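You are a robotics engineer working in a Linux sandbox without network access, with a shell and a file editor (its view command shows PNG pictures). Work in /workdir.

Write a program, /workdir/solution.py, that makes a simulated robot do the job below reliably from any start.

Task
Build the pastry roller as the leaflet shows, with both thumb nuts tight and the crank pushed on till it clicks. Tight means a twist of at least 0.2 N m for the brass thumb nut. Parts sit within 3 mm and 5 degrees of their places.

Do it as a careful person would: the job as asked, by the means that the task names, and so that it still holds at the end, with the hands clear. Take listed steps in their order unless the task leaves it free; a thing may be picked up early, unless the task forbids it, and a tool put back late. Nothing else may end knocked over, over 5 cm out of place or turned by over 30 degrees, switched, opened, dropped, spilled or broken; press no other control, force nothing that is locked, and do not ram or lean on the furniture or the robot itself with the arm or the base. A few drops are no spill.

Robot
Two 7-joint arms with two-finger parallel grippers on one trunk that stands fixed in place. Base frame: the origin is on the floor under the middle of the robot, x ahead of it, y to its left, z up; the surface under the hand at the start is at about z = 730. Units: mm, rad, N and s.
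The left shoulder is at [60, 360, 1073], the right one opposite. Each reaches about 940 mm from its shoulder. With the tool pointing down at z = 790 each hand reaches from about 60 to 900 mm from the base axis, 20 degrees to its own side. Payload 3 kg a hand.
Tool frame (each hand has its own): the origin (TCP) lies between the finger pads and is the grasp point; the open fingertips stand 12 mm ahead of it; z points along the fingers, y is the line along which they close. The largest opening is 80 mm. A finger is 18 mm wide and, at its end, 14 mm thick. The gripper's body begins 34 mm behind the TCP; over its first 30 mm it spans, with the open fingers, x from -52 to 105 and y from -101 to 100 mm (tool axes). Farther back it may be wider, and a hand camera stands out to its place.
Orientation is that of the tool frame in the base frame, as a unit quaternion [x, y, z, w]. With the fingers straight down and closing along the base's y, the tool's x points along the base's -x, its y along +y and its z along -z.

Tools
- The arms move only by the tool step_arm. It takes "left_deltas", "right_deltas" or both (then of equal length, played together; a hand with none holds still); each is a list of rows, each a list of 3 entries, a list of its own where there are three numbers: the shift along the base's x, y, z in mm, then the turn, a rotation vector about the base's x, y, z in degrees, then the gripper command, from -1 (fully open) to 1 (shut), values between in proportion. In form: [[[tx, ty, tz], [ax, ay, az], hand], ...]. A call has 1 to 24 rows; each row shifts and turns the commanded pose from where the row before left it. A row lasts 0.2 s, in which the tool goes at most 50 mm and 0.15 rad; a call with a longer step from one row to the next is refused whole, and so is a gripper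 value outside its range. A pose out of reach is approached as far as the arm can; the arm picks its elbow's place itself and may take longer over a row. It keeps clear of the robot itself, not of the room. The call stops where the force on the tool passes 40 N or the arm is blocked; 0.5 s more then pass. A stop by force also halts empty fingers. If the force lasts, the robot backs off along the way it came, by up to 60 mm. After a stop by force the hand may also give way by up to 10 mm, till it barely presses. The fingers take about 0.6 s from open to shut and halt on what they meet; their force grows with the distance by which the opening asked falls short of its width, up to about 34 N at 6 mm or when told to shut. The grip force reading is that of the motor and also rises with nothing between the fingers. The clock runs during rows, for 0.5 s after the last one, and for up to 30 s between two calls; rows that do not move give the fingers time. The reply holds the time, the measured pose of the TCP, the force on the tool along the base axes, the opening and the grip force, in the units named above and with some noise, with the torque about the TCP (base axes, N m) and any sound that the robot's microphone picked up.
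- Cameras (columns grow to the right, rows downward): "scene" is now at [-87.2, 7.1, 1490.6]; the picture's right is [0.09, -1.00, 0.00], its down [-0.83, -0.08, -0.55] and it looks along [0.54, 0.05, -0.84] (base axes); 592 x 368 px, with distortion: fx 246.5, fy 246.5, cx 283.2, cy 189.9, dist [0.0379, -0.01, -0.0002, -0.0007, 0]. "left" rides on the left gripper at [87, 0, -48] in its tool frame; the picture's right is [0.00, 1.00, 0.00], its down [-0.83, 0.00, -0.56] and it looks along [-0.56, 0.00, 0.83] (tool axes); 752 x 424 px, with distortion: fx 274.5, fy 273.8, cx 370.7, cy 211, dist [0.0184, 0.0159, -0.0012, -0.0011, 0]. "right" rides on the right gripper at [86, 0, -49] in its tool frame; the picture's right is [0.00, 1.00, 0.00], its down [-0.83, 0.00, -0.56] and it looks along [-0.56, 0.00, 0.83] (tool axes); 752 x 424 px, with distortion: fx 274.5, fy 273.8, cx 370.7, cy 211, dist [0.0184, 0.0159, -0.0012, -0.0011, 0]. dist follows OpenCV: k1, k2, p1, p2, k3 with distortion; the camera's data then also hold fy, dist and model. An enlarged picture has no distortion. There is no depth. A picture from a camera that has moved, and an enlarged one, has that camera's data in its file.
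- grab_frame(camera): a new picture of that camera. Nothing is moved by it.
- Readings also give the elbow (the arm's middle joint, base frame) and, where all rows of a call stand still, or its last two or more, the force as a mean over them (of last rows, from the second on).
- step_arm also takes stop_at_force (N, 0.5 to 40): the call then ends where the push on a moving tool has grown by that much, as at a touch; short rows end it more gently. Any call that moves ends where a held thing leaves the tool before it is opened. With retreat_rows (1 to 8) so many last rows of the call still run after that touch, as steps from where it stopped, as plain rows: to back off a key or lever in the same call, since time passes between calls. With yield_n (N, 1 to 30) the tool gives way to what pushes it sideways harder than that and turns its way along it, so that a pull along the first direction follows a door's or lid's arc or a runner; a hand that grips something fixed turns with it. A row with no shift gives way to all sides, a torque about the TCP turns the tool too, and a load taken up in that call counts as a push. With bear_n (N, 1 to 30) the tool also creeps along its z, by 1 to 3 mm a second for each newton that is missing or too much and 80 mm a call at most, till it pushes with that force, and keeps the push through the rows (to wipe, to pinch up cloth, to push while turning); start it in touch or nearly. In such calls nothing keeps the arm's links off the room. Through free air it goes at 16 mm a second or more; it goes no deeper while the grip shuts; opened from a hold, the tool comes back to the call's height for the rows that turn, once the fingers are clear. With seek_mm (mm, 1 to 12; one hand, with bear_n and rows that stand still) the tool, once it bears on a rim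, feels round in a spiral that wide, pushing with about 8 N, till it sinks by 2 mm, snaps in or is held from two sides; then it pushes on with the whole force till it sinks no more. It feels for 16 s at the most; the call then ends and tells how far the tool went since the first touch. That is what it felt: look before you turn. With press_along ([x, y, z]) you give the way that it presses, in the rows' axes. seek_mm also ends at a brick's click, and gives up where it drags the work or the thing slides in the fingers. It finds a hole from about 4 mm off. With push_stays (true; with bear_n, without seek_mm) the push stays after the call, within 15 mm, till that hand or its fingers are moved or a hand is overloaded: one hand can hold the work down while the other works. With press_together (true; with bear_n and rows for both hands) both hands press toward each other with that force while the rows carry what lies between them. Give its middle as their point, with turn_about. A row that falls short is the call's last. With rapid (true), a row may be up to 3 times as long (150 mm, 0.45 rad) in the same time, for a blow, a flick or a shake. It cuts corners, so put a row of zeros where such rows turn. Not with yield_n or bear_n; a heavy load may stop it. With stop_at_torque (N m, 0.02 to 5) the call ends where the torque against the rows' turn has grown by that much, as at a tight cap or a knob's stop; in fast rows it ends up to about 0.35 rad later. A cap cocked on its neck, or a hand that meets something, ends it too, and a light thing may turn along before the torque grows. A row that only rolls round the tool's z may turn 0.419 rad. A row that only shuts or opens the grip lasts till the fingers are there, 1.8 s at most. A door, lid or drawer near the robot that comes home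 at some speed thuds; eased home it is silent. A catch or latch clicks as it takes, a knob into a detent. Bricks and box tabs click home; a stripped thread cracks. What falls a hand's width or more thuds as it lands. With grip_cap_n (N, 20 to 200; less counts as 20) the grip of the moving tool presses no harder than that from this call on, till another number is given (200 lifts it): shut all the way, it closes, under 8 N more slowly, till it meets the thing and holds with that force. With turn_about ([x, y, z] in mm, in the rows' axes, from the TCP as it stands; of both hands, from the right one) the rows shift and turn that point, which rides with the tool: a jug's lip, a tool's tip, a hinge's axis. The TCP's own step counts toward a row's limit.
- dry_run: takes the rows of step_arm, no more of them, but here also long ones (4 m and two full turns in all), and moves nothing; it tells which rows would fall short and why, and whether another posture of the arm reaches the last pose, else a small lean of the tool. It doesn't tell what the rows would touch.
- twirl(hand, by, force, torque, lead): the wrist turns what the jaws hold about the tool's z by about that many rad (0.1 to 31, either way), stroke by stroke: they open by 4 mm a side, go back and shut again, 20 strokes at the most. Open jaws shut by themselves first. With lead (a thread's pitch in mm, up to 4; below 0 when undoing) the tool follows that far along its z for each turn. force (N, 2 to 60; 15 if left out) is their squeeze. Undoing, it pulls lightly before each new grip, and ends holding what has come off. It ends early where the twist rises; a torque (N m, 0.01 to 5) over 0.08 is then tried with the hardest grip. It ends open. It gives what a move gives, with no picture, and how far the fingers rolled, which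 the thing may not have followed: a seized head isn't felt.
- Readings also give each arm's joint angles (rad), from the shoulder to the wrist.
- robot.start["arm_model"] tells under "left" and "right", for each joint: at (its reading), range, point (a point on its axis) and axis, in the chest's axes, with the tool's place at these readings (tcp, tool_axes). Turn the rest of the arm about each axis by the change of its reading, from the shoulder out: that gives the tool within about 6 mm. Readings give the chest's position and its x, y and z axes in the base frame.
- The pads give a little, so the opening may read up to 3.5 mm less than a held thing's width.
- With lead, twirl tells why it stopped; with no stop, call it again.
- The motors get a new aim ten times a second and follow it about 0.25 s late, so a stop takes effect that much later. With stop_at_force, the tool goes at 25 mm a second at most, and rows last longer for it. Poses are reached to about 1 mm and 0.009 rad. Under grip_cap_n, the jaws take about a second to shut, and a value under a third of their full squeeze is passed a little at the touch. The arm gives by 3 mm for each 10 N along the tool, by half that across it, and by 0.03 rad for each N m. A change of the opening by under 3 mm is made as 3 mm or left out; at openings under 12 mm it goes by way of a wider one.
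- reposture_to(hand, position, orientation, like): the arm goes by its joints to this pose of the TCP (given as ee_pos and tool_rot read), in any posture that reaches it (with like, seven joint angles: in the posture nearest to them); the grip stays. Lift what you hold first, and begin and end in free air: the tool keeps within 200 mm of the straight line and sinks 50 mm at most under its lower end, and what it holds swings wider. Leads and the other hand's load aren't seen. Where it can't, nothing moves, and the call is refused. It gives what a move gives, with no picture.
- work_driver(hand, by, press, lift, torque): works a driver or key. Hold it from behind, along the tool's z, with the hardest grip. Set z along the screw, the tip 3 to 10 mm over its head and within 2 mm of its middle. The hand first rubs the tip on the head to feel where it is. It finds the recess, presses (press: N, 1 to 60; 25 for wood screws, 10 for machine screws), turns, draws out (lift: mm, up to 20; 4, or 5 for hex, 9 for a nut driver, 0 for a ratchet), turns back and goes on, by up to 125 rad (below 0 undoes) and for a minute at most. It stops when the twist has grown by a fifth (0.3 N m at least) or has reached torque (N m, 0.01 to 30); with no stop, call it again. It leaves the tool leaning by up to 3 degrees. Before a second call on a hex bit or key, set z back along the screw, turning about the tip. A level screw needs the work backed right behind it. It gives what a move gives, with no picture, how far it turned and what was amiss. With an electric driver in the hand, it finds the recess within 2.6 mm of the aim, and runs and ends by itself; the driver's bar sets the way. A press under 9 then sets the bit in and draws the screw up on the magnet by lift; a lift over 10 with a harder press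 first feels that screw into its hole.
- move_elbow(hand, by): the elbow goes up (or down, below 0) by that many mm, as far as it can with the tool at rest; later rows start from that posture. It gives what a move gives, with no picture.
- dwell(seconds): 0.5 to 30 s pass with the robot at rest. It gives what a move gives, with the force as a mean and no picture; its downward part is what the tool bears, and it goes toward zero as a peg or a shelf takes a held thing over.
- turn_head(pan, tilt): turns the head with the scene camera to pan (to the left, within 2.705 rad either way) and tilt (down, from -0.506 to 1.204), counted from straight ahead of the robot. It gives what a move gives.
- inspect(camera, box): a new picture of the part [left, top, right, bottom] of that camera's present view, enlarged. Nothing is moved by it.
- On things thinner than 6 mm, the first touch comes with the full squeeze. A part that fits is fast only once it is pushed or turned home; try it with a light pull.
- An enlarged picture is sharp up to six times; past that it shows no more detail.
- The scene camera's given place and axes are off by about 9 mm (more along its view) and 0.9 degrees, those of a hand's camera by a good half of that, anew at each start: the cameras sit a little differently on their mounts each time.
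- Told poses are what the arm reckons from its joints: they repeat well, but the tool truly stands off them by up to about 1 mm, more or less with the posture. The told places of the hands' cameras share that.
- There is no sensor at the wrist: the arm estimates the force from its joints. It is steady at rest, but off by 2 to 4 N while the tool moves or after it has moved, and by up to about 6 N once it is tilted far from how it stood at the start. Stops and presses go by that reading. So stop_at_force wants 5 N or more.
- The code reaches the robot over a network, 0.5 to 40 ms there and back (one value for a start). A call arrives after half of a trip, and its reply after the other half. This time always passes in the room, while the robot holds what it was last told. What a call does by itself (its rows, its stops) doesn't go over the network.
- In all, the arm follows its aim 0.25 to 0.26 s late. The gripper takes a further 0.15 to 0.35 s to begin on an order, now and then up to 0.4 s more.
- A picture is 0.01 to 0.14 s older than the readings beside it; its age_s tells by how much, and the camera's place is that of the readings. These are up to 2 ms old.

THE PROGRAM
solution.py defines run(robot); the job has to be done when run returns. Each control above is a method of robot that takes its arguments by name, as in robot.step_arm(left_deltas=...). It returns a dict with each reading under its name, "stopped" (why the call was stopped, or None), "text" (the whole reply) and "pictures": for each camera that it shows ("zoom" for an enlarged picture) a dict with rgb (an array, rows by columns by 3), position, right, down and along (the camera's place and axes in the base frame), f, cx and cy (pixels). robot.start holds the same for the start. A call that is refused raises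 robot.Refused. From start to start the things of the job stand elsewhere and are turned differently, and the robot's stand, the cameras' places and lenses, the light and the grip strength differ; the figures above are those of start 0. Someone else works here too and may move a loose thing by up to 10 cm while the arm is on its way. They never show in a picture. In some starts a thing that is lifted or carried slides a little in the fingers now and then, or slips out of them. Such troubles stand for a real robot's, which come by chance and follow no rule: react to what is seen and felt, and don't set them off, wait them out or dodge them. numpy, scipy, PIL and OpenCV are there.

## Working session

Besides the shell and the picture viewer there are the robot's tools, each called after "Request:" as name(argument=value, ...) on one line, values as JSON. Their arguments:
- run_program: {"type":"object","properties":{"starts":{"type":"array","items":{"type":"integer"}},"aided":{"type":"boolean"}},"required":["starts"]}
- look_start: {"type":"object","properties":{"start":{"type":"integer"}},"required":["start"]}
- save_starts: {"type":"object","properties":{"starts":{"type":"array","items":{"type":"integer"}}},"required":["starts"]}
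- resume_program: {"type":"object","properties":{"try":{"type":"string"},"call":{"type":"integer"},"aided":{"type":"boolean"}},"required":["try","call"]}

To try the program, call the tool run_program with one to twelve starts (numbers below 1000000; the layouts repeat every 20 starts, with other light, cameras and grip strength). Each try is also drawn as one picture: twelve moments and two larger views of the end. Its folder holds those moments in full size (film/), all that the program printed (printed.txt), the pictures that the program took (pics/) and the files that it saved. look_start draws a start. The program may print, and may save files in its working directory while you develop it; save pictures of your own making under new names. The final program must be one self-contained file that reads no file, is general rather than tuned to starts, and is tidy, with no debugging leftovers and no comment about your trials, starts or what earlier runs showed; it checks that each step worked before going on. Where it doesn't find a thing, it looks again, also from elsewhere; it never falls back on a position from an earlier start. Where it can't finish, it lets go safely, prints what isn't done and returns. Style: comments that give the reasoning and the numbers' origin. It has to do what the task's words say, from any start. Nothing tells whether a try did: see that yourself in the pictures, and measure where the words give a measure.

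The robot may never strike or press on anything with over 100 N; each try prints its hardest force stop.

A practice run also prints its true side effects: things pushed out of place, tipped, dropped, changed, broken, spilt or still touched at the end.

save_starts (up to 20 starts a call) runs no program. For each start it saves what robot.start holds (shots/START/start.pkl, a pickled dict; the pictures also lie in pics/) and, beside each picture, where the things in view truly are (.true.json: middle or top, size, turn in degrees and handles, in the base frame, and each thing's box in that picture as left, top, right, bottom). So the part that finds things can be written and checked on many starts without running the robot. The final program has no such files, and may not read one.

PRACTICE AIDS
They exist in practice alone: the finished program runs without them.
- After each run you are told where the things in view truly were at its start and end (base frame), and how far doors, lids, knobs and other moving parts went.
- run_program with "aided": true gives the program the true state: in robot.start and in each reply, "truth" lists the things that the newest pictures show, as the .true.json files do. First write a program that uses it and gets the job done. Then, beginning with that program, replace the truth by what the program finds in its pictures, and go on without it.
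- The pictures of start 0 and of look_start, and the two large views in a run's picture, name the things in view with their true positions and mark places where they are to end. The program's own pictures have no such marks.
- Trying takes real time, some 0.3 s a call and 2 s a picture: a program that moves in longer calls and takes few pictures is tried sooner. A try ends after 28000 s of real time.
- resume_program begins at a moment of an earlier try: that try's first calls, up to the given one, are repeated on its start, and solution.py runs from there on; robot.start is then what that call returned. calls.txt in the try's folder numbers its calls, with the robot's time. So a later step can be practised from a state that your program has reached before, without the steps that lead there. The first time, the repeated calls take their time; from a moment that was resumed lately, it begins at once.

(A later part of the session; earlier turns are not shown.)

```bash
cd /workdir; cat src/60_hand.py src/50_arm.py
```

```text
# ---------------------------------------------------------------- moving and looking

TOUCH = 7.0     # N; the force reading is off by up to 4 N in a move
CAUGHT = 9.0    # N; a chamfer that guides a part in adds some 5 N, and the base slides from 20 N on


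class Hand:
    """One arm with its gripper and camera."""

    SLACK = 0.08        # rad kept from the joints' ends, where the robot would swing its elbow out
    LEAN = 62           # degrees from straight down beyond which the gripper's body would lie on the bench
    ROOM = 2.0          # mm kept from things when grasping: the errors of a picture and of a pose

    def __init__(self, robot, name, readings, world):
        self.robot, self.name, self.readings, self.world = robot, name, readings, world
        self.arm = Arm(readings["arm_model"][name], frame(readings["chest position"], np.transpose(readings["chest axes"])))
        self.side = 1 if name == "left" else -1
        self.home = self.arm.solve(frame((390, 400 * self.side + 20, 1200), downward(0))[None])[0][0]
        self.aim, self.opening, self.other = self.pose, 80.0, None
        self.stays = False                      # if not, it goes home whenever the other hand travels
        self.held, self.grip = None, None       # the thing in the fingers, and its pose in the tool's frame
        self.shunned = []                       # postures in which, or on the way to which, something went wrong
        self.mount = np.eye(4)
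        self.lens = View(readings["pictures"][name], self.mount)
        self.camera = inverse(self.pose) @ self.lens.told

    @property
    def pose(self):
        return frame(self.read("ee_pos"), Rotation.from_quat(self.read("tool_rot")).as_matrix())

    @property
    def load(self):
        return (self.held.kind.shape, self.grip) if self.held else None

    @property
    def grasp(self):
        return Grasp(inverse(self.grip), float(self.read("width")) + 1, 0)

    def read(self, what):
        return np.array(self.readings[f"{self.name}_{what}"])

    def call(self, control, **arguments):
        try:
            reply = getattr(self.robot, control)(**arguments)
        except self.robot.Refused as why:
            raise Trouble(f"{control} was refused: {why}")
        self.readings.update(reply)
        heard, stopped = reply.get("heard") or "", reply.get("stopped") or ""
        self.world.clicked |= "snap" in heard
        self.world.knocks += "passed its limit" in stopped
        if self.held and ("left the tool" in stopped or self.read("width") < 3):
            name, self.held, self.aim = self.held.kind.name, None, self.pose
            raise Slip(f"the {name} has slipped out")
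        return reply

    # ---- short straight moves

    def rows(self, target, step):
        shift, turning = np.split(gap_between(self.aim, target), 2)
        n = max(1, math.ceil(np.linalg.norm(shift) / step), math.ceil(np.linalg.norm(turning) / 0.1))
        return [[(shift / n).tolist(), np.degrees(turning / n).tolist(), 1 - self.opening / 40]] * n

    def move(self, target, step=25.0, feel=None):
        """Go straight to a pose. With feel, stop at a touch of that many N and tell whether there was one."""
        rows, options = self.rows(target, step), {"stop_at_force": feel} if feel else {}
        for first in range(0, len(rows), 24):
            reply = self.call("step_arm", **{f"{self.name}_deltas": rows[first:first + 24]}, **options)
            if reply["stopped"]:
                self.aim = self.pose
                if feel and "as much as was asked" in reply["stopped"]:
                    return True
                raise Trouble(reply["stopped"])
        self.aim = target
        # The arm gives by up to 0.4 mm for each N.
        if np.linalg.norm(self.pose[:3, 3] - target[:3, 3]) > 10 + 0.4 * np.linalg.norm(self.read("ft_force")):
            self.aim = self.pose
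            raise Trouble(f"the {self.name} hand didn't get where it was sent")
        return False

    def correct(self, wanted):
        """Bring the measured pose to the wanted one, whatever the arm sags under its load."""
        self.move(nudged(self.aim, gap_between(self.pose, wanted)), 10)

    def seek(self, way):
        """Bear on a rim along a way, feel round for the hole and push on into it."""
        self.call("step_arm", **{f"{self.name}_deltas": self.rows(self.aim, 1) * 4}, bear_n=8, seek_mm=4, press_along=way.tolist())
        self.aim = self.pose

    def set_opening(self, width):
        """0 shuts with the full squeeze."""
        self.opening = min(width, 80.0)
        self.move(self.aim)

    # ---- longer ways, joint by joint

    def arm_gap(self, q):
        """For each posture, the room left between the links and the furniture, the roller and the robot itself."""
        balls, radii = self.arm.balls(q), Arm.RADII
        others = self.other.arm.balls((self.other.read("joint angles") if self.other.stays else self.other.home)[None])
        apart = lambda a, b: np.linalg.norm(a[:, :, None] - b[:, None], axis=3)
        # The robot wants room between its arms; the balls round the two flat hands have that to spare.
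        spare = np.full((len(radii) - 3, len(radii)), 35)
        spare[-1, -1] = 0
        gaps = [(apart(balls[:, 3:], others) - radii[3:, None] - radii - spare).min((1, 2)),
                (apart(balls[:, 7:], balls[:, :3]) - radii[7:, None] - radii[:3]).min((1, 2)) + 15]
        if self.world.leaflet is not None:
            gaps.append((self.world.off_room(balls[:, 3:-1]) - radii[3:-1]).min(1))
        if self.world.base:
            gaps.append((FRAME.shape.distance(carry(inverse(self.world.base.pose), balls[:, 3:-1])) - radii[3:-1]).min(1))
        return np.min(gaps, 0)

    def postures(self, tools):
        """A posture for each tool pose and its cost: infinite without one, higher near the joints' ends."""
        q, slack = self.arm.solve(tools)
        return q, self.posture_cost(q, slack)

    def posture_cost(self, q, slack):
        cost = 0.15 / np.maximum(slack, 0.01) + 0.5 * (q[:, [2, 4]] ** 2).sum(1) + 0.5 * np.maximum(q[:, 1], 0) ** 2
        for shunned in self.shunned:
            cost += 4 * np.exp(-((q - shunned) ** 2).sum(1) / 0.4 ** 2)
        room = self.arm_gap(q)
        return np.where((slack > self.SLACK) & (room > 0), cost + np.clip(1 - room / 30, 0, 1), np.inf)

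    def straight(self, stages, opening, without=None):
        """Rate straight moves, given as stacks of poses from first to last: the first postures, and the costs."""
        lean = lean_of(stages[0])
        gaps, q, cost = np.where(lean < self.LEAN, 25.0, 0), np.zeros((len(lean), 7)), np.full(len(lean), np.inf)
        for tools in stages[::-1]:
            ok = gaps > self.ROOM
            if ok.any():
                gaps[ok] = np.minimum(gaps[ok], self.world.gap(tools[ok], opening, without))
        ok = gaps > self.ROOM
        if ok.any():
            q[ok], first = self.postures(stages[0][ok])
            last = self.posture_cost(*self.arm.follow(q[ok], stages[-1][ok]))
            cost[ok] = np.maximum(first, last) + 4 / gaps[ok] + (lean[ok] / 25) ** 2
        return q, cost

    def gap(self, tools):
        return self.world.gap(tools, float(self.read("width")), load=self.load)

    def free_between(self, a, b, stair=False):
        """Whether the hand keeps 12 mm from everything; near the way's ends, nearly as much as it has there.

        On a stair, which is short and straight, it need only come no nearer than it was at first.
        """
        q = span(a, b, 0.03)
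        if self.arm_gap(q).min() < min(self.arm_gap(q[:1])[0], 0) - 3:
            return False
        gaps = self.gap(self.arm.forward(q)[0])
        along = np.linalg.norm(q - a, axis=1)
        needed = min(gaps[0], 5) if stair else np.minimum(gaps[0] + 40 * along, gaps[-1] + 40 * along[::-1])
        return bool(np.all(gaps > np.minimum(12, needed - 1)))

    def stairs(self, q):
        """Postures over this one, ever higher and at last drawn toward the home pose."""
        tool = self.arm.forward(q[None])[0][0]
        outward = unit((tool[:3, 3] - self.arm.shoulder) * [1, 1, 0])
        inward = (self.arm.shoulder + 450 * outward - tool[:3, 3]) * [1, 1, 0]
        steps = [q]
        for rise, drawn in ((30, 0), (60, 0), (100, 0), (140, 0.05), (180, 0.1), (230, 0.3), (290, 0.6)):
            if tool[2, 3] + rise < 1150:
                for share in (drawn, drawn + 0.3):
                    higher, slack = self.arm.follow(steps[-1][None], shifted(tool, [rise * Z + share * inward]))
                    if slack[0] > 0.03 and self.free_between(steps[-1], higher[0], True):
                        steps.append(higher[0])
                        break
        return steps

    def way_to(self, goal):
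        """A free way: up some stairs, across, perhaps by way of the home pose, and down again.

        It crosses as low as it can, but over the rods' height, in case a thing has been moved meanwhile.
        """
        start = self.read("joint angles")
        tools = self.arm.forward(np.array([start, goal]))[0]
        near = np.linalg.norm((tools[0] - tools[1])[:2, 3]) < 30 and np.abs(start - goal).max() < 0.4
        if (near or self.is_high(start) and self.is_high(goal)) and self.free_between(start, goal):
            return [goal]
        up, down = self.stairs(start), self.stairs(goal)
        low = [[0 if self.is_high(q) else 30 - 4 * k for k, q in enumerate(stairs)] for stairs in (up, down)]
        pairs = sorted(itertools.product(range(len(up)), range(len(down))), key=lambda p: low[0][p[0]] + low[1][p[1]] + sum(p))
        for middle, (i, j) in itertools.product(([], [self.home]), pairs):
            across = [up[i], *middle, down[j]]
            if all(self.free_between(a, b) for a, b in zip(across, across[1:])):
                return self.straightened(up[:i + 1]) + across[1:] + self.straightened(down[j::-1])
        raise Trouble(f"the {self.name} arm has no free way")

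    def is_high(self, q):
        lowest = carry(self.arm.forward(q[None])[0][0], hand_probes(self.opening, self.load))[:, 2].min()
        return lowest > BOARD_TOP + LONG_ROD + 5

    def straightened(self, way):
        kept, i = [], 0
        while i < len(way) - 1:
            i = next(j for j in range(len(way) - 1, i, -1) if j == i + 1 or self.free_between(way[i], way[j]))
            kept.append(way[i])
        return kept

    def travel(self, goal):
        """Go to a posture, in stages short enough for the robot to take them as they were checked."""
        if not self.other.stays:
            self.other.park()
        try:
            # Till the furniture is found, the hands stay over the leaflet's top.
            for q in self.way_to(goal) if self.world.leaflet is not None else [goal]:
                for stage in span(self.read("joint angles"), q, 2.0)[1:]:
                    self.reposture(stage)
        except Trouble as why:
            if not isinstance(why, Slip):
                self.shunned.append(goal)
            raise

    def reposture(self, q):
        tool = self.arm.forward(q[None])[0][0]
        reply = self.call("reposture_to", hand=self.name, position=tool[:3, 3].tolist(), like=q.tolist(),
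                          orientation=Rotation.from_matrix(tool[:3, :3]).as_quat().tolist())
        self.aim = self.pose if reply["stopped"] else tool
        if reply["stopped"]:
            raise Trouble(reply["stopped"])

    def park(self):
        if np.abs(self.read("joint angles") - self.home).max() > 0.3:
            stays, self.other.stays = self.other.stays, True
            try:
                self.travel(self.home)
            finally:
                self.other.stays = stays

    def get_clear(self):
        """Go home; where there is no way, rise a little, feeling for what may be in the way, and try again."""
        for _ in range(4):
            with contextlib.suppress(Trouble):
                return self.park()
            with contextlib.suppress(Trouble):
                self.move(shifted(self.aim, 30 * Z), 5, CAUGHT)

    # ---- pictures

    def picture(self, points=None):
        """An undistorted picture, enlarged as far as the points allow, up to four times."""
        lens, tool = self.lens, self.pose
        lens.told = tool @ self.camera
        low, high = np.zeros(2), lens.size.astype(float)
        if points is not None:
            uv = np.clip(lens.project(points), 0, lens.size)
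            half = lens.size * np.clip(((np.ptp(uv, axis=0) + 16) / lens.size).max(), 0.25, 1) / 2
            middle = np.clip((uv.min(0) + uv.max(0)) / 2, half, lens.size - half)
            low, high = middle - half, middle + half
        box = [*np.maximum(low, 0).tolist(), *np.minimum(high, lens.size).tolist()]
        reply = self.call("inspect", camera=self.name, box=box)
        fingers = Shape(hand_solids(float(self.read("width")))[:9], step=50.0)
        return View(reply["pictures"]["zoom"], self.mount, [(fingers, tool)])

    def look_at_load(self, more=()):
        """Find how the thing sits in the fingers; the picture also takes in the further points."""
        kind, shape, tool, others = self.held.kind, self.held.kind.shape, self.pose, self.world.solids()
        view = self.picture(np.vstack([carry(tool @ self.grip, shape.skin), *more]))
        # The pads centre it and square it up; between them it can slide and tip.
        slides, tip, least = itertools.product(range(-14, 15, 7), (-6, 0, 6), range(-36, 37, 12)), 12, 0.9 * kind.clear
        if kind is CRANK:
            # Seen end-on before the dark pads, it shows few edges, and a tip looks like a slide. But held in
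            # its middle, between hub and handle, it can only slide along the fingers.
            slides, tip, least = [(0, -6, 0), (0, 6, 0)], 1, 0.25

        def fitted(x, z, degrees):
            slid = tool @ frame((x, 0, z), turn(Y, degrees)) @ self.grip
            return fit(shape, slid, [view], (4, 3, 2, 1.5), (6, 0.5, 6, 1.5, tip, 1.5), others, tool[:3, :3])

        pose, edges = fitted(0, 0, 0)
        if edges < kind.clear + 0.08:
            fits = [(pose, edges + 0.05)] + [fitted(*slide) for slide in slides]
            pose, edges = max(fits, key=lambda f: explained(shape, *f, [view], others))
        if edges < least:
            raise Trouble(f"the {kind.name} isn't seen clearly in the fingers")
        self.grip = inverse(tool) @ pose
        return view

    def vantages(self, point, distances, leans):
        """Free postures from which the camera looks at a point: postures, tool poses and costs.

        With a lean of 34 degrees the camera looks straight down.
        """
        tools = []
        for distance, yaw, lean in itertools.product(distances, range(0, 360, 20), leans):
            R = downward(yaw, lean)
            tools.append(frame(point - R @ carry(self.camera, distance * Z), R))
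        tools = np.array(tools)
        q, cost = self.postures(tools)
        keep = np.isfinite(cost)
        keep[keep] = self.gap(tools[keep]) > 15
        return q[keep], tools[keep], cost[keep]

    def views_of(self, points, count, distances=(190,), leans=(10, -5), apart=1.5, without=None):
        """Pictures of the points from that many sides; apart is how unlike they need be, with 1.5 for 65 degrees."""
        centre, some = points.mean(0), points[::1 + len(points) // 40]
        q, tools, cost = self.vantages(centre, distances, leans)
        if len(q) < count:
            raise Trouble(f"the {self.name} camera can't get there")
        for k, eye in enumerate((tools @ self.camera)[:, :3, 3]):
            cost[k] += 8 * hidden_by(self.world.solids(without), some, eye).mean()
        cost += 0.3 * np.abs(q - self.read("joint angles")).sum(1)
        keys = np.column_stack([tools[:, :3, :3].reshape(-1, 9), np.linalg.norm(tools[:, :3, 3] - centre, axis=1) / 100])
        chosen, views = [cost.argmin()], []
        while len(chosen) < count:
            unlike = np.linalg.norm(keys[:, None] - keys[chosen], axis=2).min(1)
            chosen.append(np.where(unlike > 0, np.minimum(unlike, apart) - 0.3 * cost, -np.inf).argmax())
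        while chosen:
            self.travel(q[chosen.pop(np.abs(q[chosen] - self.read("joint angles")).sum(1).argmin())])
            views.append(self.picture(points))
        return views

    def view_down(self, point, distance, half_sides):
        """A picture from as nearly straight above as can be, its long side across the robot."""
        q, tools, cost = self.vantages(point, (distance,), (34, 20, 5, -10))
        if not len(q):
            return []
        cameras = tools @ self.camera
        cost += 20 * cameras[:, 2, 2] + 3 * np.abs(cameras[:, 0, 0]) + 0.3 * np.abs(q - self.read("joint angles")).sum(1)
        self.travel(q[cost.argmin()])
        return [self.picture(point + np.array([(a, b, 0) for a in (-1, 1) for b in (-1, 1)]) * (*half_sides, 0))]

# ---------------------------------------------------------------- the arms' kinematics


class Arm:
    """Postures of one arm, worked out from the model that the robot tells.

    Of the many postures for a tool pose only one is used: that with joints 3 and 5 nearest to zero,
    which keeps the elbow upright and so away from the wall and the other arm.
    """

    STIFF = np.diag([0, 0, 1.0, 0, 1.0, 0, 0])
    # Balls around the links and their housings: foot, column, shoulder, upper arm, elbow, forearm (two),
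    # wrist (two, side by side), last link (two) and hand.
    RADII = np.array([90, 70, 115, 80, 105, 80, 85, 62, 62, 60, 60, 105.0])

    def __init__(self, model, chest):
        self.at = np.array(model["at"])
        self.low, self.high = np.array(model["range"]).T
        self.points = carry(chest, model["point"])
        self.axes = unit(np.array(model["axis"]) @ chest[:3, :3].T)
        self.tool = chest @ frame(model["tcp"], Rotation.from_matrix(np.transpose(model["tool_axes"])).as_matrix())
        self.shoulder = self.points[0]

    def forward(self, q):
        """For a stack of postures: the tool's poses, and a point and the direction of each joint's axis."""
        T, points, axes = np.tile(np.eye(4), (len(q), 1, 1)), [], []
        for point, axis, change in zip(self.points, self.axes, (q - self.at).T[..., None, None]):
            points.append(T[:, :3, :3] @ point + T[:, :3, 3])
            axes.append(T[:, :3, :3] @ axis)
            K = np.zeros((4, 4))
            K[:3] = np.column_stack([np.cross(np.eye(3), axis), np.cross(point, axis)])
            T = T @ (np.eye(4) + np.sin(change) * K + (1 - np.cos(change)) * (K @ K))
        return T @ self.tool, np.stack(points, 1), np.stack(axes, 1)

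    def solve(self, tools):
        """The posture for each tool pose, and how far in rad it stays from the joints' ends (below 0: none)."""
        out = tools[:, :3, 3] - 207 * tools[:, :3, 2] - self.shoulder       # the wrist is 207 mm behind the TCP
        q = np.tile([0, 0.2, 0, 2.1, 0, 0.84, 0], (len(tools), 1))
        q[:, 0] = np.arctan2(out[:, 1], out[:, 0]) * np.sign(self.axes[0, 2])
        now, _, axes = self.forward(q)
        x = tools[:, :3, 0]
        q[:, 6] = np.arctan2((np.cross(now[:, :3, 0], x) * axes[:, 6]).sum(1), (now[:, :3, 0] * x).sum(1))
        q, reached = self.approach(q, tools, self.STIFF)
        q[:, 6] = (q[:, 6] - self.low[6]) % (2 * np.pi) + self.low[6]
        return q, self.slack(q, reached)

    def follow(self, q, tools):
        """Where short straight moves take the joints: the robot then turns them as little as it can."""
        q, reached = self.approach(q, tools, np.zeros((7, 7)))
        return q, self.slack(q, reached)

    def slack(self, q, reached):
        return np.where(reached, np.minimum(q - self.low, self.high - q).min(1), -1.0)

    def approach(self, q, tools, stiff):
        for _ in range(30):
            now, points, axes = self.forward(q)
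            # Lengths count in units of 300 mm, about a link, so that they weigh like the angles.
            miss = np.hstack([(tools - now)[:, :3, 3] / 300, rotvec(tools[:, :3, :3] @ now[:, :3, :3].transpose(0, 2, 1))])
            J = np.concatenate([np.cross(axes, now[:, None, :3, 3] - points) / 300, axes], 2)
            step = np.linalg.solve(J @ J.transpose(0, 2, 1) + 1e-4 * (stiff + np.eye(7)),
                                   J @ miss[..., None] - 1e-4 * (q @ stiff)[..., None])[..., 0]
            q = q + step / np.maximum(1, np.abs(step).max(1, keepdims=True) / 0.25)
            if np.abs(step).max() < 1e-3:
                break
        return q, np.abs(miss).max(1) < 2e-3

    def balls(self, q):
        tools, points, axes = self.forward(q)
        shoulder, elbow, wrist = (points[:, k] for k in (0, 3, 5))
        tip, along = tools[:, :3, 3], tools[:, :3, 2]
        return np.stack([shoulder - 270 * Z, shoulder - 140 * Z, shoulder, (shoulder + elbow) / 2, elbow,
                         (2 * elbow + wrist) / 3, (elbow + 2 * wrist) / 3, wrist - 70 * axes[:, 5], wrist + 70 * axes[:, 5],
                         tip - 245 * along, tip - 155 * along, tip - 70 * along], 1)
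```

```bash
cd /workdir; cat dev/x_log.py dev/x_drop.py dev/t_reach.py dev/t_nut.py; cat /tmp/t5.py; cat dev/lg.sh
```

```text
# ---- development only
import pickle, time, os, sys, traceback
np.set_printoptions(precision=1, suppress=True, linewidth=220)
LOGF = None; CALLS = [0]; JOB = [None]; T0 = time.time(); DEV = dict(ckpt=None, until=None)
def log(*a):
    j = JOB[0]; print(f"{CALLS[0]:4d} {j.left.readings['clock'] if j else 0:5.0f}s {time.time()-T0:5.0f}r", *a, file=LOGF, flush=True)
def f1(v): return np.round(np.asarray(v, float), 1)
_call = Hand.call
def call(self, control, **a):
    F = self.read('ft_force'); held = self.held; at = self.pose
    try: r = _call(self, control, **a)
    except Slip: CALLS[0] += 1; log('   * SLIP', control, self.name, held.kind.name, 'from', f1(at[:3, 3]), 'at', f1(self.read('ee_pos')), 'w', self.read('width')); raise
    except Trouble: log('   * REFUSED', self.name, np.round(self.read('joint angles'), 2).tolist(), np.round(a.get('like', 0), 2).tolist()); raise
    CALLS[0] += 1
    if JOB[0].left.stays and JOB[0].right.stays and control == 'step_arm': log('   press', self.name, f1(self.read('ee_pos')), f1(JOB[0].left.read('ft_force')), f1(JOB[0].right.read('ft_force')), JOB[0].right.read('width'))
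    if r.get('heard') == 'snap': log('   * before snap', f1(F))
    if r.get('stopped') or r.get('heard'): log('   *', control, self.name, (r.get('stopped') or '')[:110], r.get('heard') or '', f1(self.read('ee_pos')), f1(self.read('ft_force')), r.get('fingers rolled', ''))
    elif control == 'twirl': log('   twirl', r.get('fingers rolled'), f1(self.read('ee_pos')), f1(self.read('ft_force')), a.get('force'), self.read('wrist_torque'))
    if control == 'twirl': open('twirls.txt', 'a').write(f"{CALLS[0]} {r.get('text')}\n")
    return r
Hand.call = call
_pic = Hand.picture; VIEWS = {}
def picture(self, points=None):
    v = _pic(self, points); v.n = CALLS[0]
    VIEWS[v.n] = dict(hand=self.name, tool=self.pose, width=float(self.read('width')), mount=self.mount.copy(), truth=self.readings.get('truth'), drawn=[])
    return v
Hand.picture = picture
def remember(views, shape, T):
    name = next((k.name for k in PARTS + [BASE] if k.shape is shape), None)
    for v in views:
        if name and hasattr(v, 'n'): VIEWS[v.n]['drawn'].append((name, T.copy()))
def wrap(owner, name, after=None, before=None):
    f = getattr(owner, name) if owner else globals()[name]
    def g(*a, **k):
        b = before(*a, **k) if before else None
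        try: r = f(*a, **k)
        except Trouble as e:
            if not getattr(e, 'seen', 0): e.seen = 1; log('!! TROUBLE in', name, e)
            raise
        if after: after(r, b, *a, **k)
        return r
    if owner: setattr(owner, name, g)
    else: globals()[name] = g
LAST = {}
def _fit(r, b, shape, T, views, *a, **k): LAST['e'] = r[1]; LAST['best'] = max(LAST.get('best', 0), r[1]); LAST['n'] = LAST.get('n', 0) + 1; LAST['v'] = views
wrap(None, 'fit', _fit)
def reset(): LAST.update(best=0, n=0)
def d6(a, b): g = gap_between(a, b); return f"{f1(g[:3])} {f1(np.degrees(g[3:]))}"
wrap(None, 'calibrate', lambda r, b, *a: log('calibrate', f1(r[0][:3, 3]), f"yaw {heading(r[0][:3,0]):.1f} tilt {angle(r[0][:3,2],Z):.2f} edges {r[1]:.2f}"))
def _loc(r, b, kind, seed, radius, views, *a):
    if radius == 12: remember(views, kind.shape, r[0]); log('  locate', kind.name, f1(r[0][:3, 3]), f"tilt {angle(r[0][:3,2],Z):.0f} edges {r[1]:.2f}", [v.n for v in views])
wrap(None, 'locate', _loc)
wrap(None, 'follow_base', lambda r, b, views, w, *a: (remember(views, BASE.shape, w.base.pose), log('  base', d6(b, w.base.pose), f"edges {LAST['e']:.2f}")), lambda views, w, *a: w.base.pose.copy())
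wrap(Hand, 'look_at_load', lambda r, b, h, *a: (remember([r], h.held.kind.shape, h.pose @ h.grip), log('  load', d6(b, h.grip), f"edges {LAST['best']:.2f} fits {LAST['n']} w {h.read('width')}")), lambda h, *a: (reset(), h.grip.copy())[1])
wrap(Step, 'sought', lambda r, b, s, views, w: (remember(views, s.kind.shape, r[0]), log('  sought', s.name, f1(s.miss(r[0], w)), f"edges {r[1]:.2f}", [v.n for v in views], f"hangs {angle(r[0][:3,0],-Z):.1f}" if s.kind is CRANK else '')))
wrap(None, 'plan', lambda r, b, *a: log('plan', r.thing.kind.name, f1(r.thing.place), r.hand.name, f"w {r.grasp.width} lean {lean_of(r.thing.pose @ r.grasp.pose):.0f} cost {r.cost:.1f} ->", r.step.name if r.step else 'ASIDE'))
wrap(Job, 'survey', lambda r, b, j: log('survey', '; '.join(f"{t.kind.name[:6]} {t.place.round().astype(int)}" + (f" tilt {angle(t.pose[:3,2],Z):.0f}" if t.pose[2,2] < .99 else '') for t in j.world.loose())))
wrap(None, 'plan_aside', lambda r, b, *a: log('  aside to', f1(r[0][:3, 3]), 'up', f1(r[0][2, :3])))
def _tk(r, b, j, way): log('  taken', f"w {way.hand.read('width')} look edges {LAST['e']:.2f}", '' if np.allclose(way.tool, way.grasp.pose) else 'ROUGH ' + d6(way.grasp.pose, way.tool))
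wrap(Job, 'take', _tk)
wrap(Job, 'slide_in', lambda r, b, j, h, s, p: log('  slide_in', r, 'miss', f1(s.miss(h.pose @ h.grip, j.world)), 'F', f1(h.read('ft_force'))))
wrap(Job, 'lay_down', lambda r, b, j, h: log('  laid', f1(j.world.things[-1].place)))
for _n in ('examine', 'seat', 'confirm', 'tighten', 'click_on', 'press', 'turn_home', 'hang', 'push_round', 'get_bearings'): wrap(Job, _n)
def snapshot(j):
    w = j.world; K = PARTS + [BASE]
    return dict(board=w.board, leaflet=w.leaflet, things=[(K.index(t.kind), t.pose, t.built, t.examined) for t in w.things], surveys=j.surveys,
                steps=[[(s.done, w.things.index(s.thing) if s.thing in w.things else None) for s in g] for g in j.groups],
                hands=[dict(mount=h.mount.copy(), aim=h.aim, opening=h.opening, camera=h.camera, failed=list(h.shunned), q=h.read('joint angles')) for h in j.hands], calls=CALLS[0])
def restore(j, c):
    w = j.world; K = PARTS + [BASE]; w.board, w.leaflet = c['board'], c['leaflet']; w.things = []
    for k, P, b, e in c['things']: t = Thing(K[k], P, b); t.examined = e; w.things.append(t)
    w.base = w.things[0]; j.surveys = c['surveys']; CALLS[0] = c['calls']
    for g, cg in zip(j.groups, c['steps']):
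        for s, (d, i) in zip(g, cg): s.done, s.thing = d, None if i is None else w.things[i]
    for h, ch in zip(j.hands, c['hands']): h.mount[:] = ch['mount']; h.aim, h.opening, h.camera, h.shunned = ch['aim'], ch['opening'], ch['camera'], ch['failed']
CK = {}
class Halt(Exception): pass
wrap(None, 'gets_shut_in', lambda r, b, h, t: r and log('SHUT IN', t.kind.name, f1(t.place)))
def _adv(j, kind):
    CK[CALLS[0]] = snapshot(j); log('== ckpt', kind.name)
    if DEV['until'] and kind.name == DEV['until']: raise Halt()
wrap(Job, 'advance', None, _adv)
_advance = Job.advance
def advance(j, steps):
    try: _advance(j, steps)
    except (Trouble, Halt): raise
    except Exception: log('CRASH', traceback.format_exc()); raise Trouble('crash')
Job.advance = advance
_run = run
def run(robot):
    global LOGF
    LOGF = open('log.txt', 'w'); init = Job.__init__; start = robot.start
    if DEV['ckpt']:
        D = pickle.load(open(DEV['ckpt'][0], 'rb')); c = D['ck'][DEV['ckpt'][1]]
        class R:
            Refused = robot.Refused; start = {**D['start'], **{k: v for k, v in robot.start.items() if k != 'pictures'}}
            def __getattr__(s, n): return getattr(robot, n)
        start = D['start']; real = R()
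        def init2(self, r):
            init(self, r); restore(self, c); JOB[0] = self
        Job.__init__ = init2; Job.get_bearings = lambda *a: None; Job.rise = lambda *a: None
    else:
        real = robot
        def init2(self, r): init(self, r); JOB[0] = self
        Job.__init__ = init2
    try: _run(real)
    except Halt: print('halted')
    except Exception: log(traceback.format_exc()); raise
    finally:
        log('end'); pickle.dump(dict(ck=CK, views=VIEWS, start=dict(start)), open('dev.pkl', 'wb'))

# ---- development only: let things fall on their way, to practise the recovery
DROPPED = set(); RNG = [None]
CHANCE = {WOOD: 1, STEEL: 1, PLATE: 1, CRANK: 1, SEAT: .3, SPACER: .3, COVER: .3, NUT: .4}
_seat0 = Job.seat; _travel0 = Hand.travel; ARMED = [None]
def seat0(self, hand, step):
    if RNG[0] is None: RNG[0] = np.random.default_rng(int(abs(hand.camera[:3, 3].sum()) * 1e4) + DEV.get('seed', 0))
    key = (step.kind, sum(t.built for t in self.world.things))
    if key not in DROPPED:
        DROPPED.add(key)
        if RNG[0].random() < CHANCE[step.kind]: ARMED[0] = hand
    try: _seat0(self, hand, step)
    finally: ARMED[0] = None
Job.seat = seat0
def travel0(self, goal):
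    if ARMED[0] is not self or not self.held: return _travel0(self, goal)
    ARMED[0] = None; self.other.park()
    way = [self.read('joint angles')] + self.way_to(goal)
    fine = [(i, q) for i, (a, b) in enumerate(zip(way, way[1:])) for q in span(a, b, 0.02)[1:]]
    P = self.arm.forward(np.array([q for _, q in fine]))[0][:, :3, 3]
    s = np.r_[0, np.cumsum(np.linalg.norm(np.diff(P, axis=0), axis=1))]; k = int(np.searchsorted(s, RNG[0].uniform(0.25, 1) * s[-1])); k = min(k, len(fine) - 1)
    for q in way[1:fine[k][0] + 1] + [fine[k][1]]:
        for stage in span(self.read('joint angles'), q, 2.0)[1:]: self.reposture(stage)
    d = (P[min(k + 8, len(P) - 1)] - P[k]) * [1, 1, 0]; d = d * min(1, 45 / (np.linalg.norm(d) + 1e-6))
    name = self.held.kind.name; log('   DROP', name, f1(self.pose[:3, 3]), 'base', f1(self.world.base.place), 'moving', f1(d))
    self.held = None; w = float(self.read('width')); self.opening = min(w + 8, 80); self.move(self.aim) if not d.any() else self.move(shifted(self.aim, d), 12)
    self.call('dwell', seconds=2)
    raise Slip(f'the {name} was dropped')
Hand.travel = travel0
_survey0 = Job.survey
def survey0(self):
    seen = {}
    _p = Hand.picture
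    def pic(h, *a):
        v = _p(h, *a)
        for x in h.readings.get('truth') or []: seen[(x['name'], tuple(np.round(np.array(x['centre']) / 6)))] = x
        return v
    Hand.picture = pic
    try: _survey0(self)
    finally: Hand.picture = _p
    kind = next(s.kind for g in self.groups for s in g if not s.done); key = kind.name.split()[0].replace('top', 'plate')
    log('   TRUE', [(x['name'][:12], f1(x['centre']).tolist(), x.get('tilt'), x.get('yaw')) for x in seen.values() if key in x['name']])
Job.survey = survey0
exec(open('/workdir/dev/gen.py').read())
mode=sys.argv[1]; seeds=eval(sys.argv[2]); stuck={}; rough={}; n={}; bad=[]; moved=[]; slow=0
def tally(d,k): d[k.name]=d.get(k.name,0)+1
for seed in seeds:
    rng=np.random.default_rng(seed); j=layout(rng); w=j.world; ok=True
    if mode=='start':
        for th in w.loose():
            if th.kind is not SEAT and gets_shut_in(j.hands,th):
                steps=j.todo(th.kind); way=plan(j.hands,[th],steps,True); h=way.hand; h.held,h.grip=th,inverse(way.grasp.pose); h.readings[h.name+'_width']=way.grasp.width-0.5; w.things.remove(th); was=th.place-w.base.place
                pose,q=plan_aside(h,steps[0]); h.held=None; th.pose=laid_flat(th.kind,pose,w); w.things.append(th)
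                moved.append(f"{seed} {th.kind.name[:5]} {was[:2].round().astype(int).tolist()}>{(th.place-w.base.place)[:2].round().astype(int).tolist()}"+'R'*int(way.cost>2*QUARTER))
    for kind in ORDER:
        build_to(j,kind); things=w.loose(kind)
        if mode=='fall': things=things[:1]; fall(j,things[0],rng)
        for th in things:
            tally(n,kind)
            if np.linalg.norm(th.place-w.base.place)<300 and not any(square_ways(h,th) for h in j.hands):
                t0=time.time(); r=[x for h in j.hands for x in rough_ways(h,th)]; slow=max(slow,time.time()-t0)
                tally(rough if r else stuck,kind)
                if not r: bad.append(f"{seed} {kind.name[:5]} {(th.place-w.base.place).round().astype(int).tolist()}")
print(mode,len(seeds),'stuck',stuck,'rough',rough,f'slowest {slow:.0f}s'); print('; '.join(bad[:40])); print('moved',len(moved),'; '.join(moved[:30]))
# nuts that fall under their way and roll on till they meet something
exec(open('/workdir/dev/gen.py').read())
def rolled(j,th,rng):
    w=j.world; k=th.kind; a=th.place.copy(); rod=carry(w.base.pose,[(-20,70,0),(20,-70,0)][rng.integers(2)])
    def at(p,R):
        T=frame(p*[1,1,0])@R; T[2,3]+=w.level(p); th.pose=T
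        return w.inside_bench(p)>12 and w.off_leaflet(th.skin).min()>0.5 and room(w,th)>0 and (th.skin[:,2]-w.ground(th.skin)).min()>-0.5
    while True:
        p=a+(rod-a)*max(0,rng.uniform(-0.6,1))+rng.normal(0,25,3); yaw=rng.uniform(0,360)
        R=frame(R=turn(Z,yaw))@k.rests[rng.choice(3,p=(.25,.5,.25))][0]
        if at(p,R): break
    d=np.cross(R[:3,2],Z) if abs(R[2,2])<.5 else turn(Z,yaw)@X
    for _ in range(int(rng.uniform(0,120 if abs(R[2,2])<.5 else 40)/2)):
        if w.level(p+2*d)>w.level(p) or not at(p+2*d,R): break
        p=p+2*d
    at(p,R)
def case(seed):
    rng=np.random.default_rng(seed); j=layout(rng); build_to(j,NUT,seed%2); th=j.world.loose(NUT)[0]; rolled(j,th,rng); return j,th
if __name__=='__main__':
    bad=[]; rough=0; seeds=eval(sys.argv[1])
    for seed in seeds:
        j,th=case(seed); w=j.world
        if not any(square_ways(h,th) for h in j.hands):
            if any(rough_ways(h,th) for h in j.hands): rough+=1
            else: bad.append(f"{seed} x{w.base.place[0]:.0f} {(th.place-w.base.place).round().astype(int).tolist()} {'side' if abs(th.pose[2,2])<.5 else 'up' if th.pose[2,2]>0 else 'down'} leaflet {w.off_leaflet(th.skin).min():.0f}")
    print(len(seeds),'rough',rough,'stuck',len(bad)); print('\n'.join(bad))
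exec(open('/workdir/dev/mock.py').read())
print(len(NUT.grasps))
for name,n in (('035_start130',490),('035_start133',460)):
    t=Try(name); j=job_at(t,max(k for k in t.D['ck'] if k<=n)); st=[s for s in j.todo(NUT) if s.thing][0]; P,e=st.sought([t.view(n)],j.world); print(st.miss(P,j.world),e)
t=Try('035_start129')
for ck,p in ((566,None),):
    j=job_at(t,ck); w=j.world
    for n in (620,711,799):
        P=[T for k,T in t.view(n).drawn if k is NUT][0]; w.things=[x for x in w.things if x.built or x.kind is not NUT]+[Thing(NUT,P)]
        t0=time.time()
        try: way=plan(j.hands,w.loose(NUT),j.todo(NUT)); print(n,way.grasp.pose[:3,3],way.grasp.width,way.grasp.cost,lean_of(P@way.tool),(P@way.tool)[:3,3],way.cost,time.time()-t0)
        except Trouble as e: print(n,e,time.time()-t0)
#!/bin/bash
# short log: lg.sh run [from] [to]
awk -v a=${2:-0} -v b=${3:-99999} '$1+0>=a && $1+0<=b' /workdir/runs/$1*/log.txt | sed -E 's/ +[0-9]+s +[0-9]+r / /; s/the force on the tool changed by as much as was asked; the commanded pose now/FEEL/; s/ block//g; s/bronze seat/bronze/; s/white spacer/white/; s/black cover/black/; s/ +/ /g; s/\[ /[/g; s/ \]/]/g' | cut -c1-${W:-170}
```

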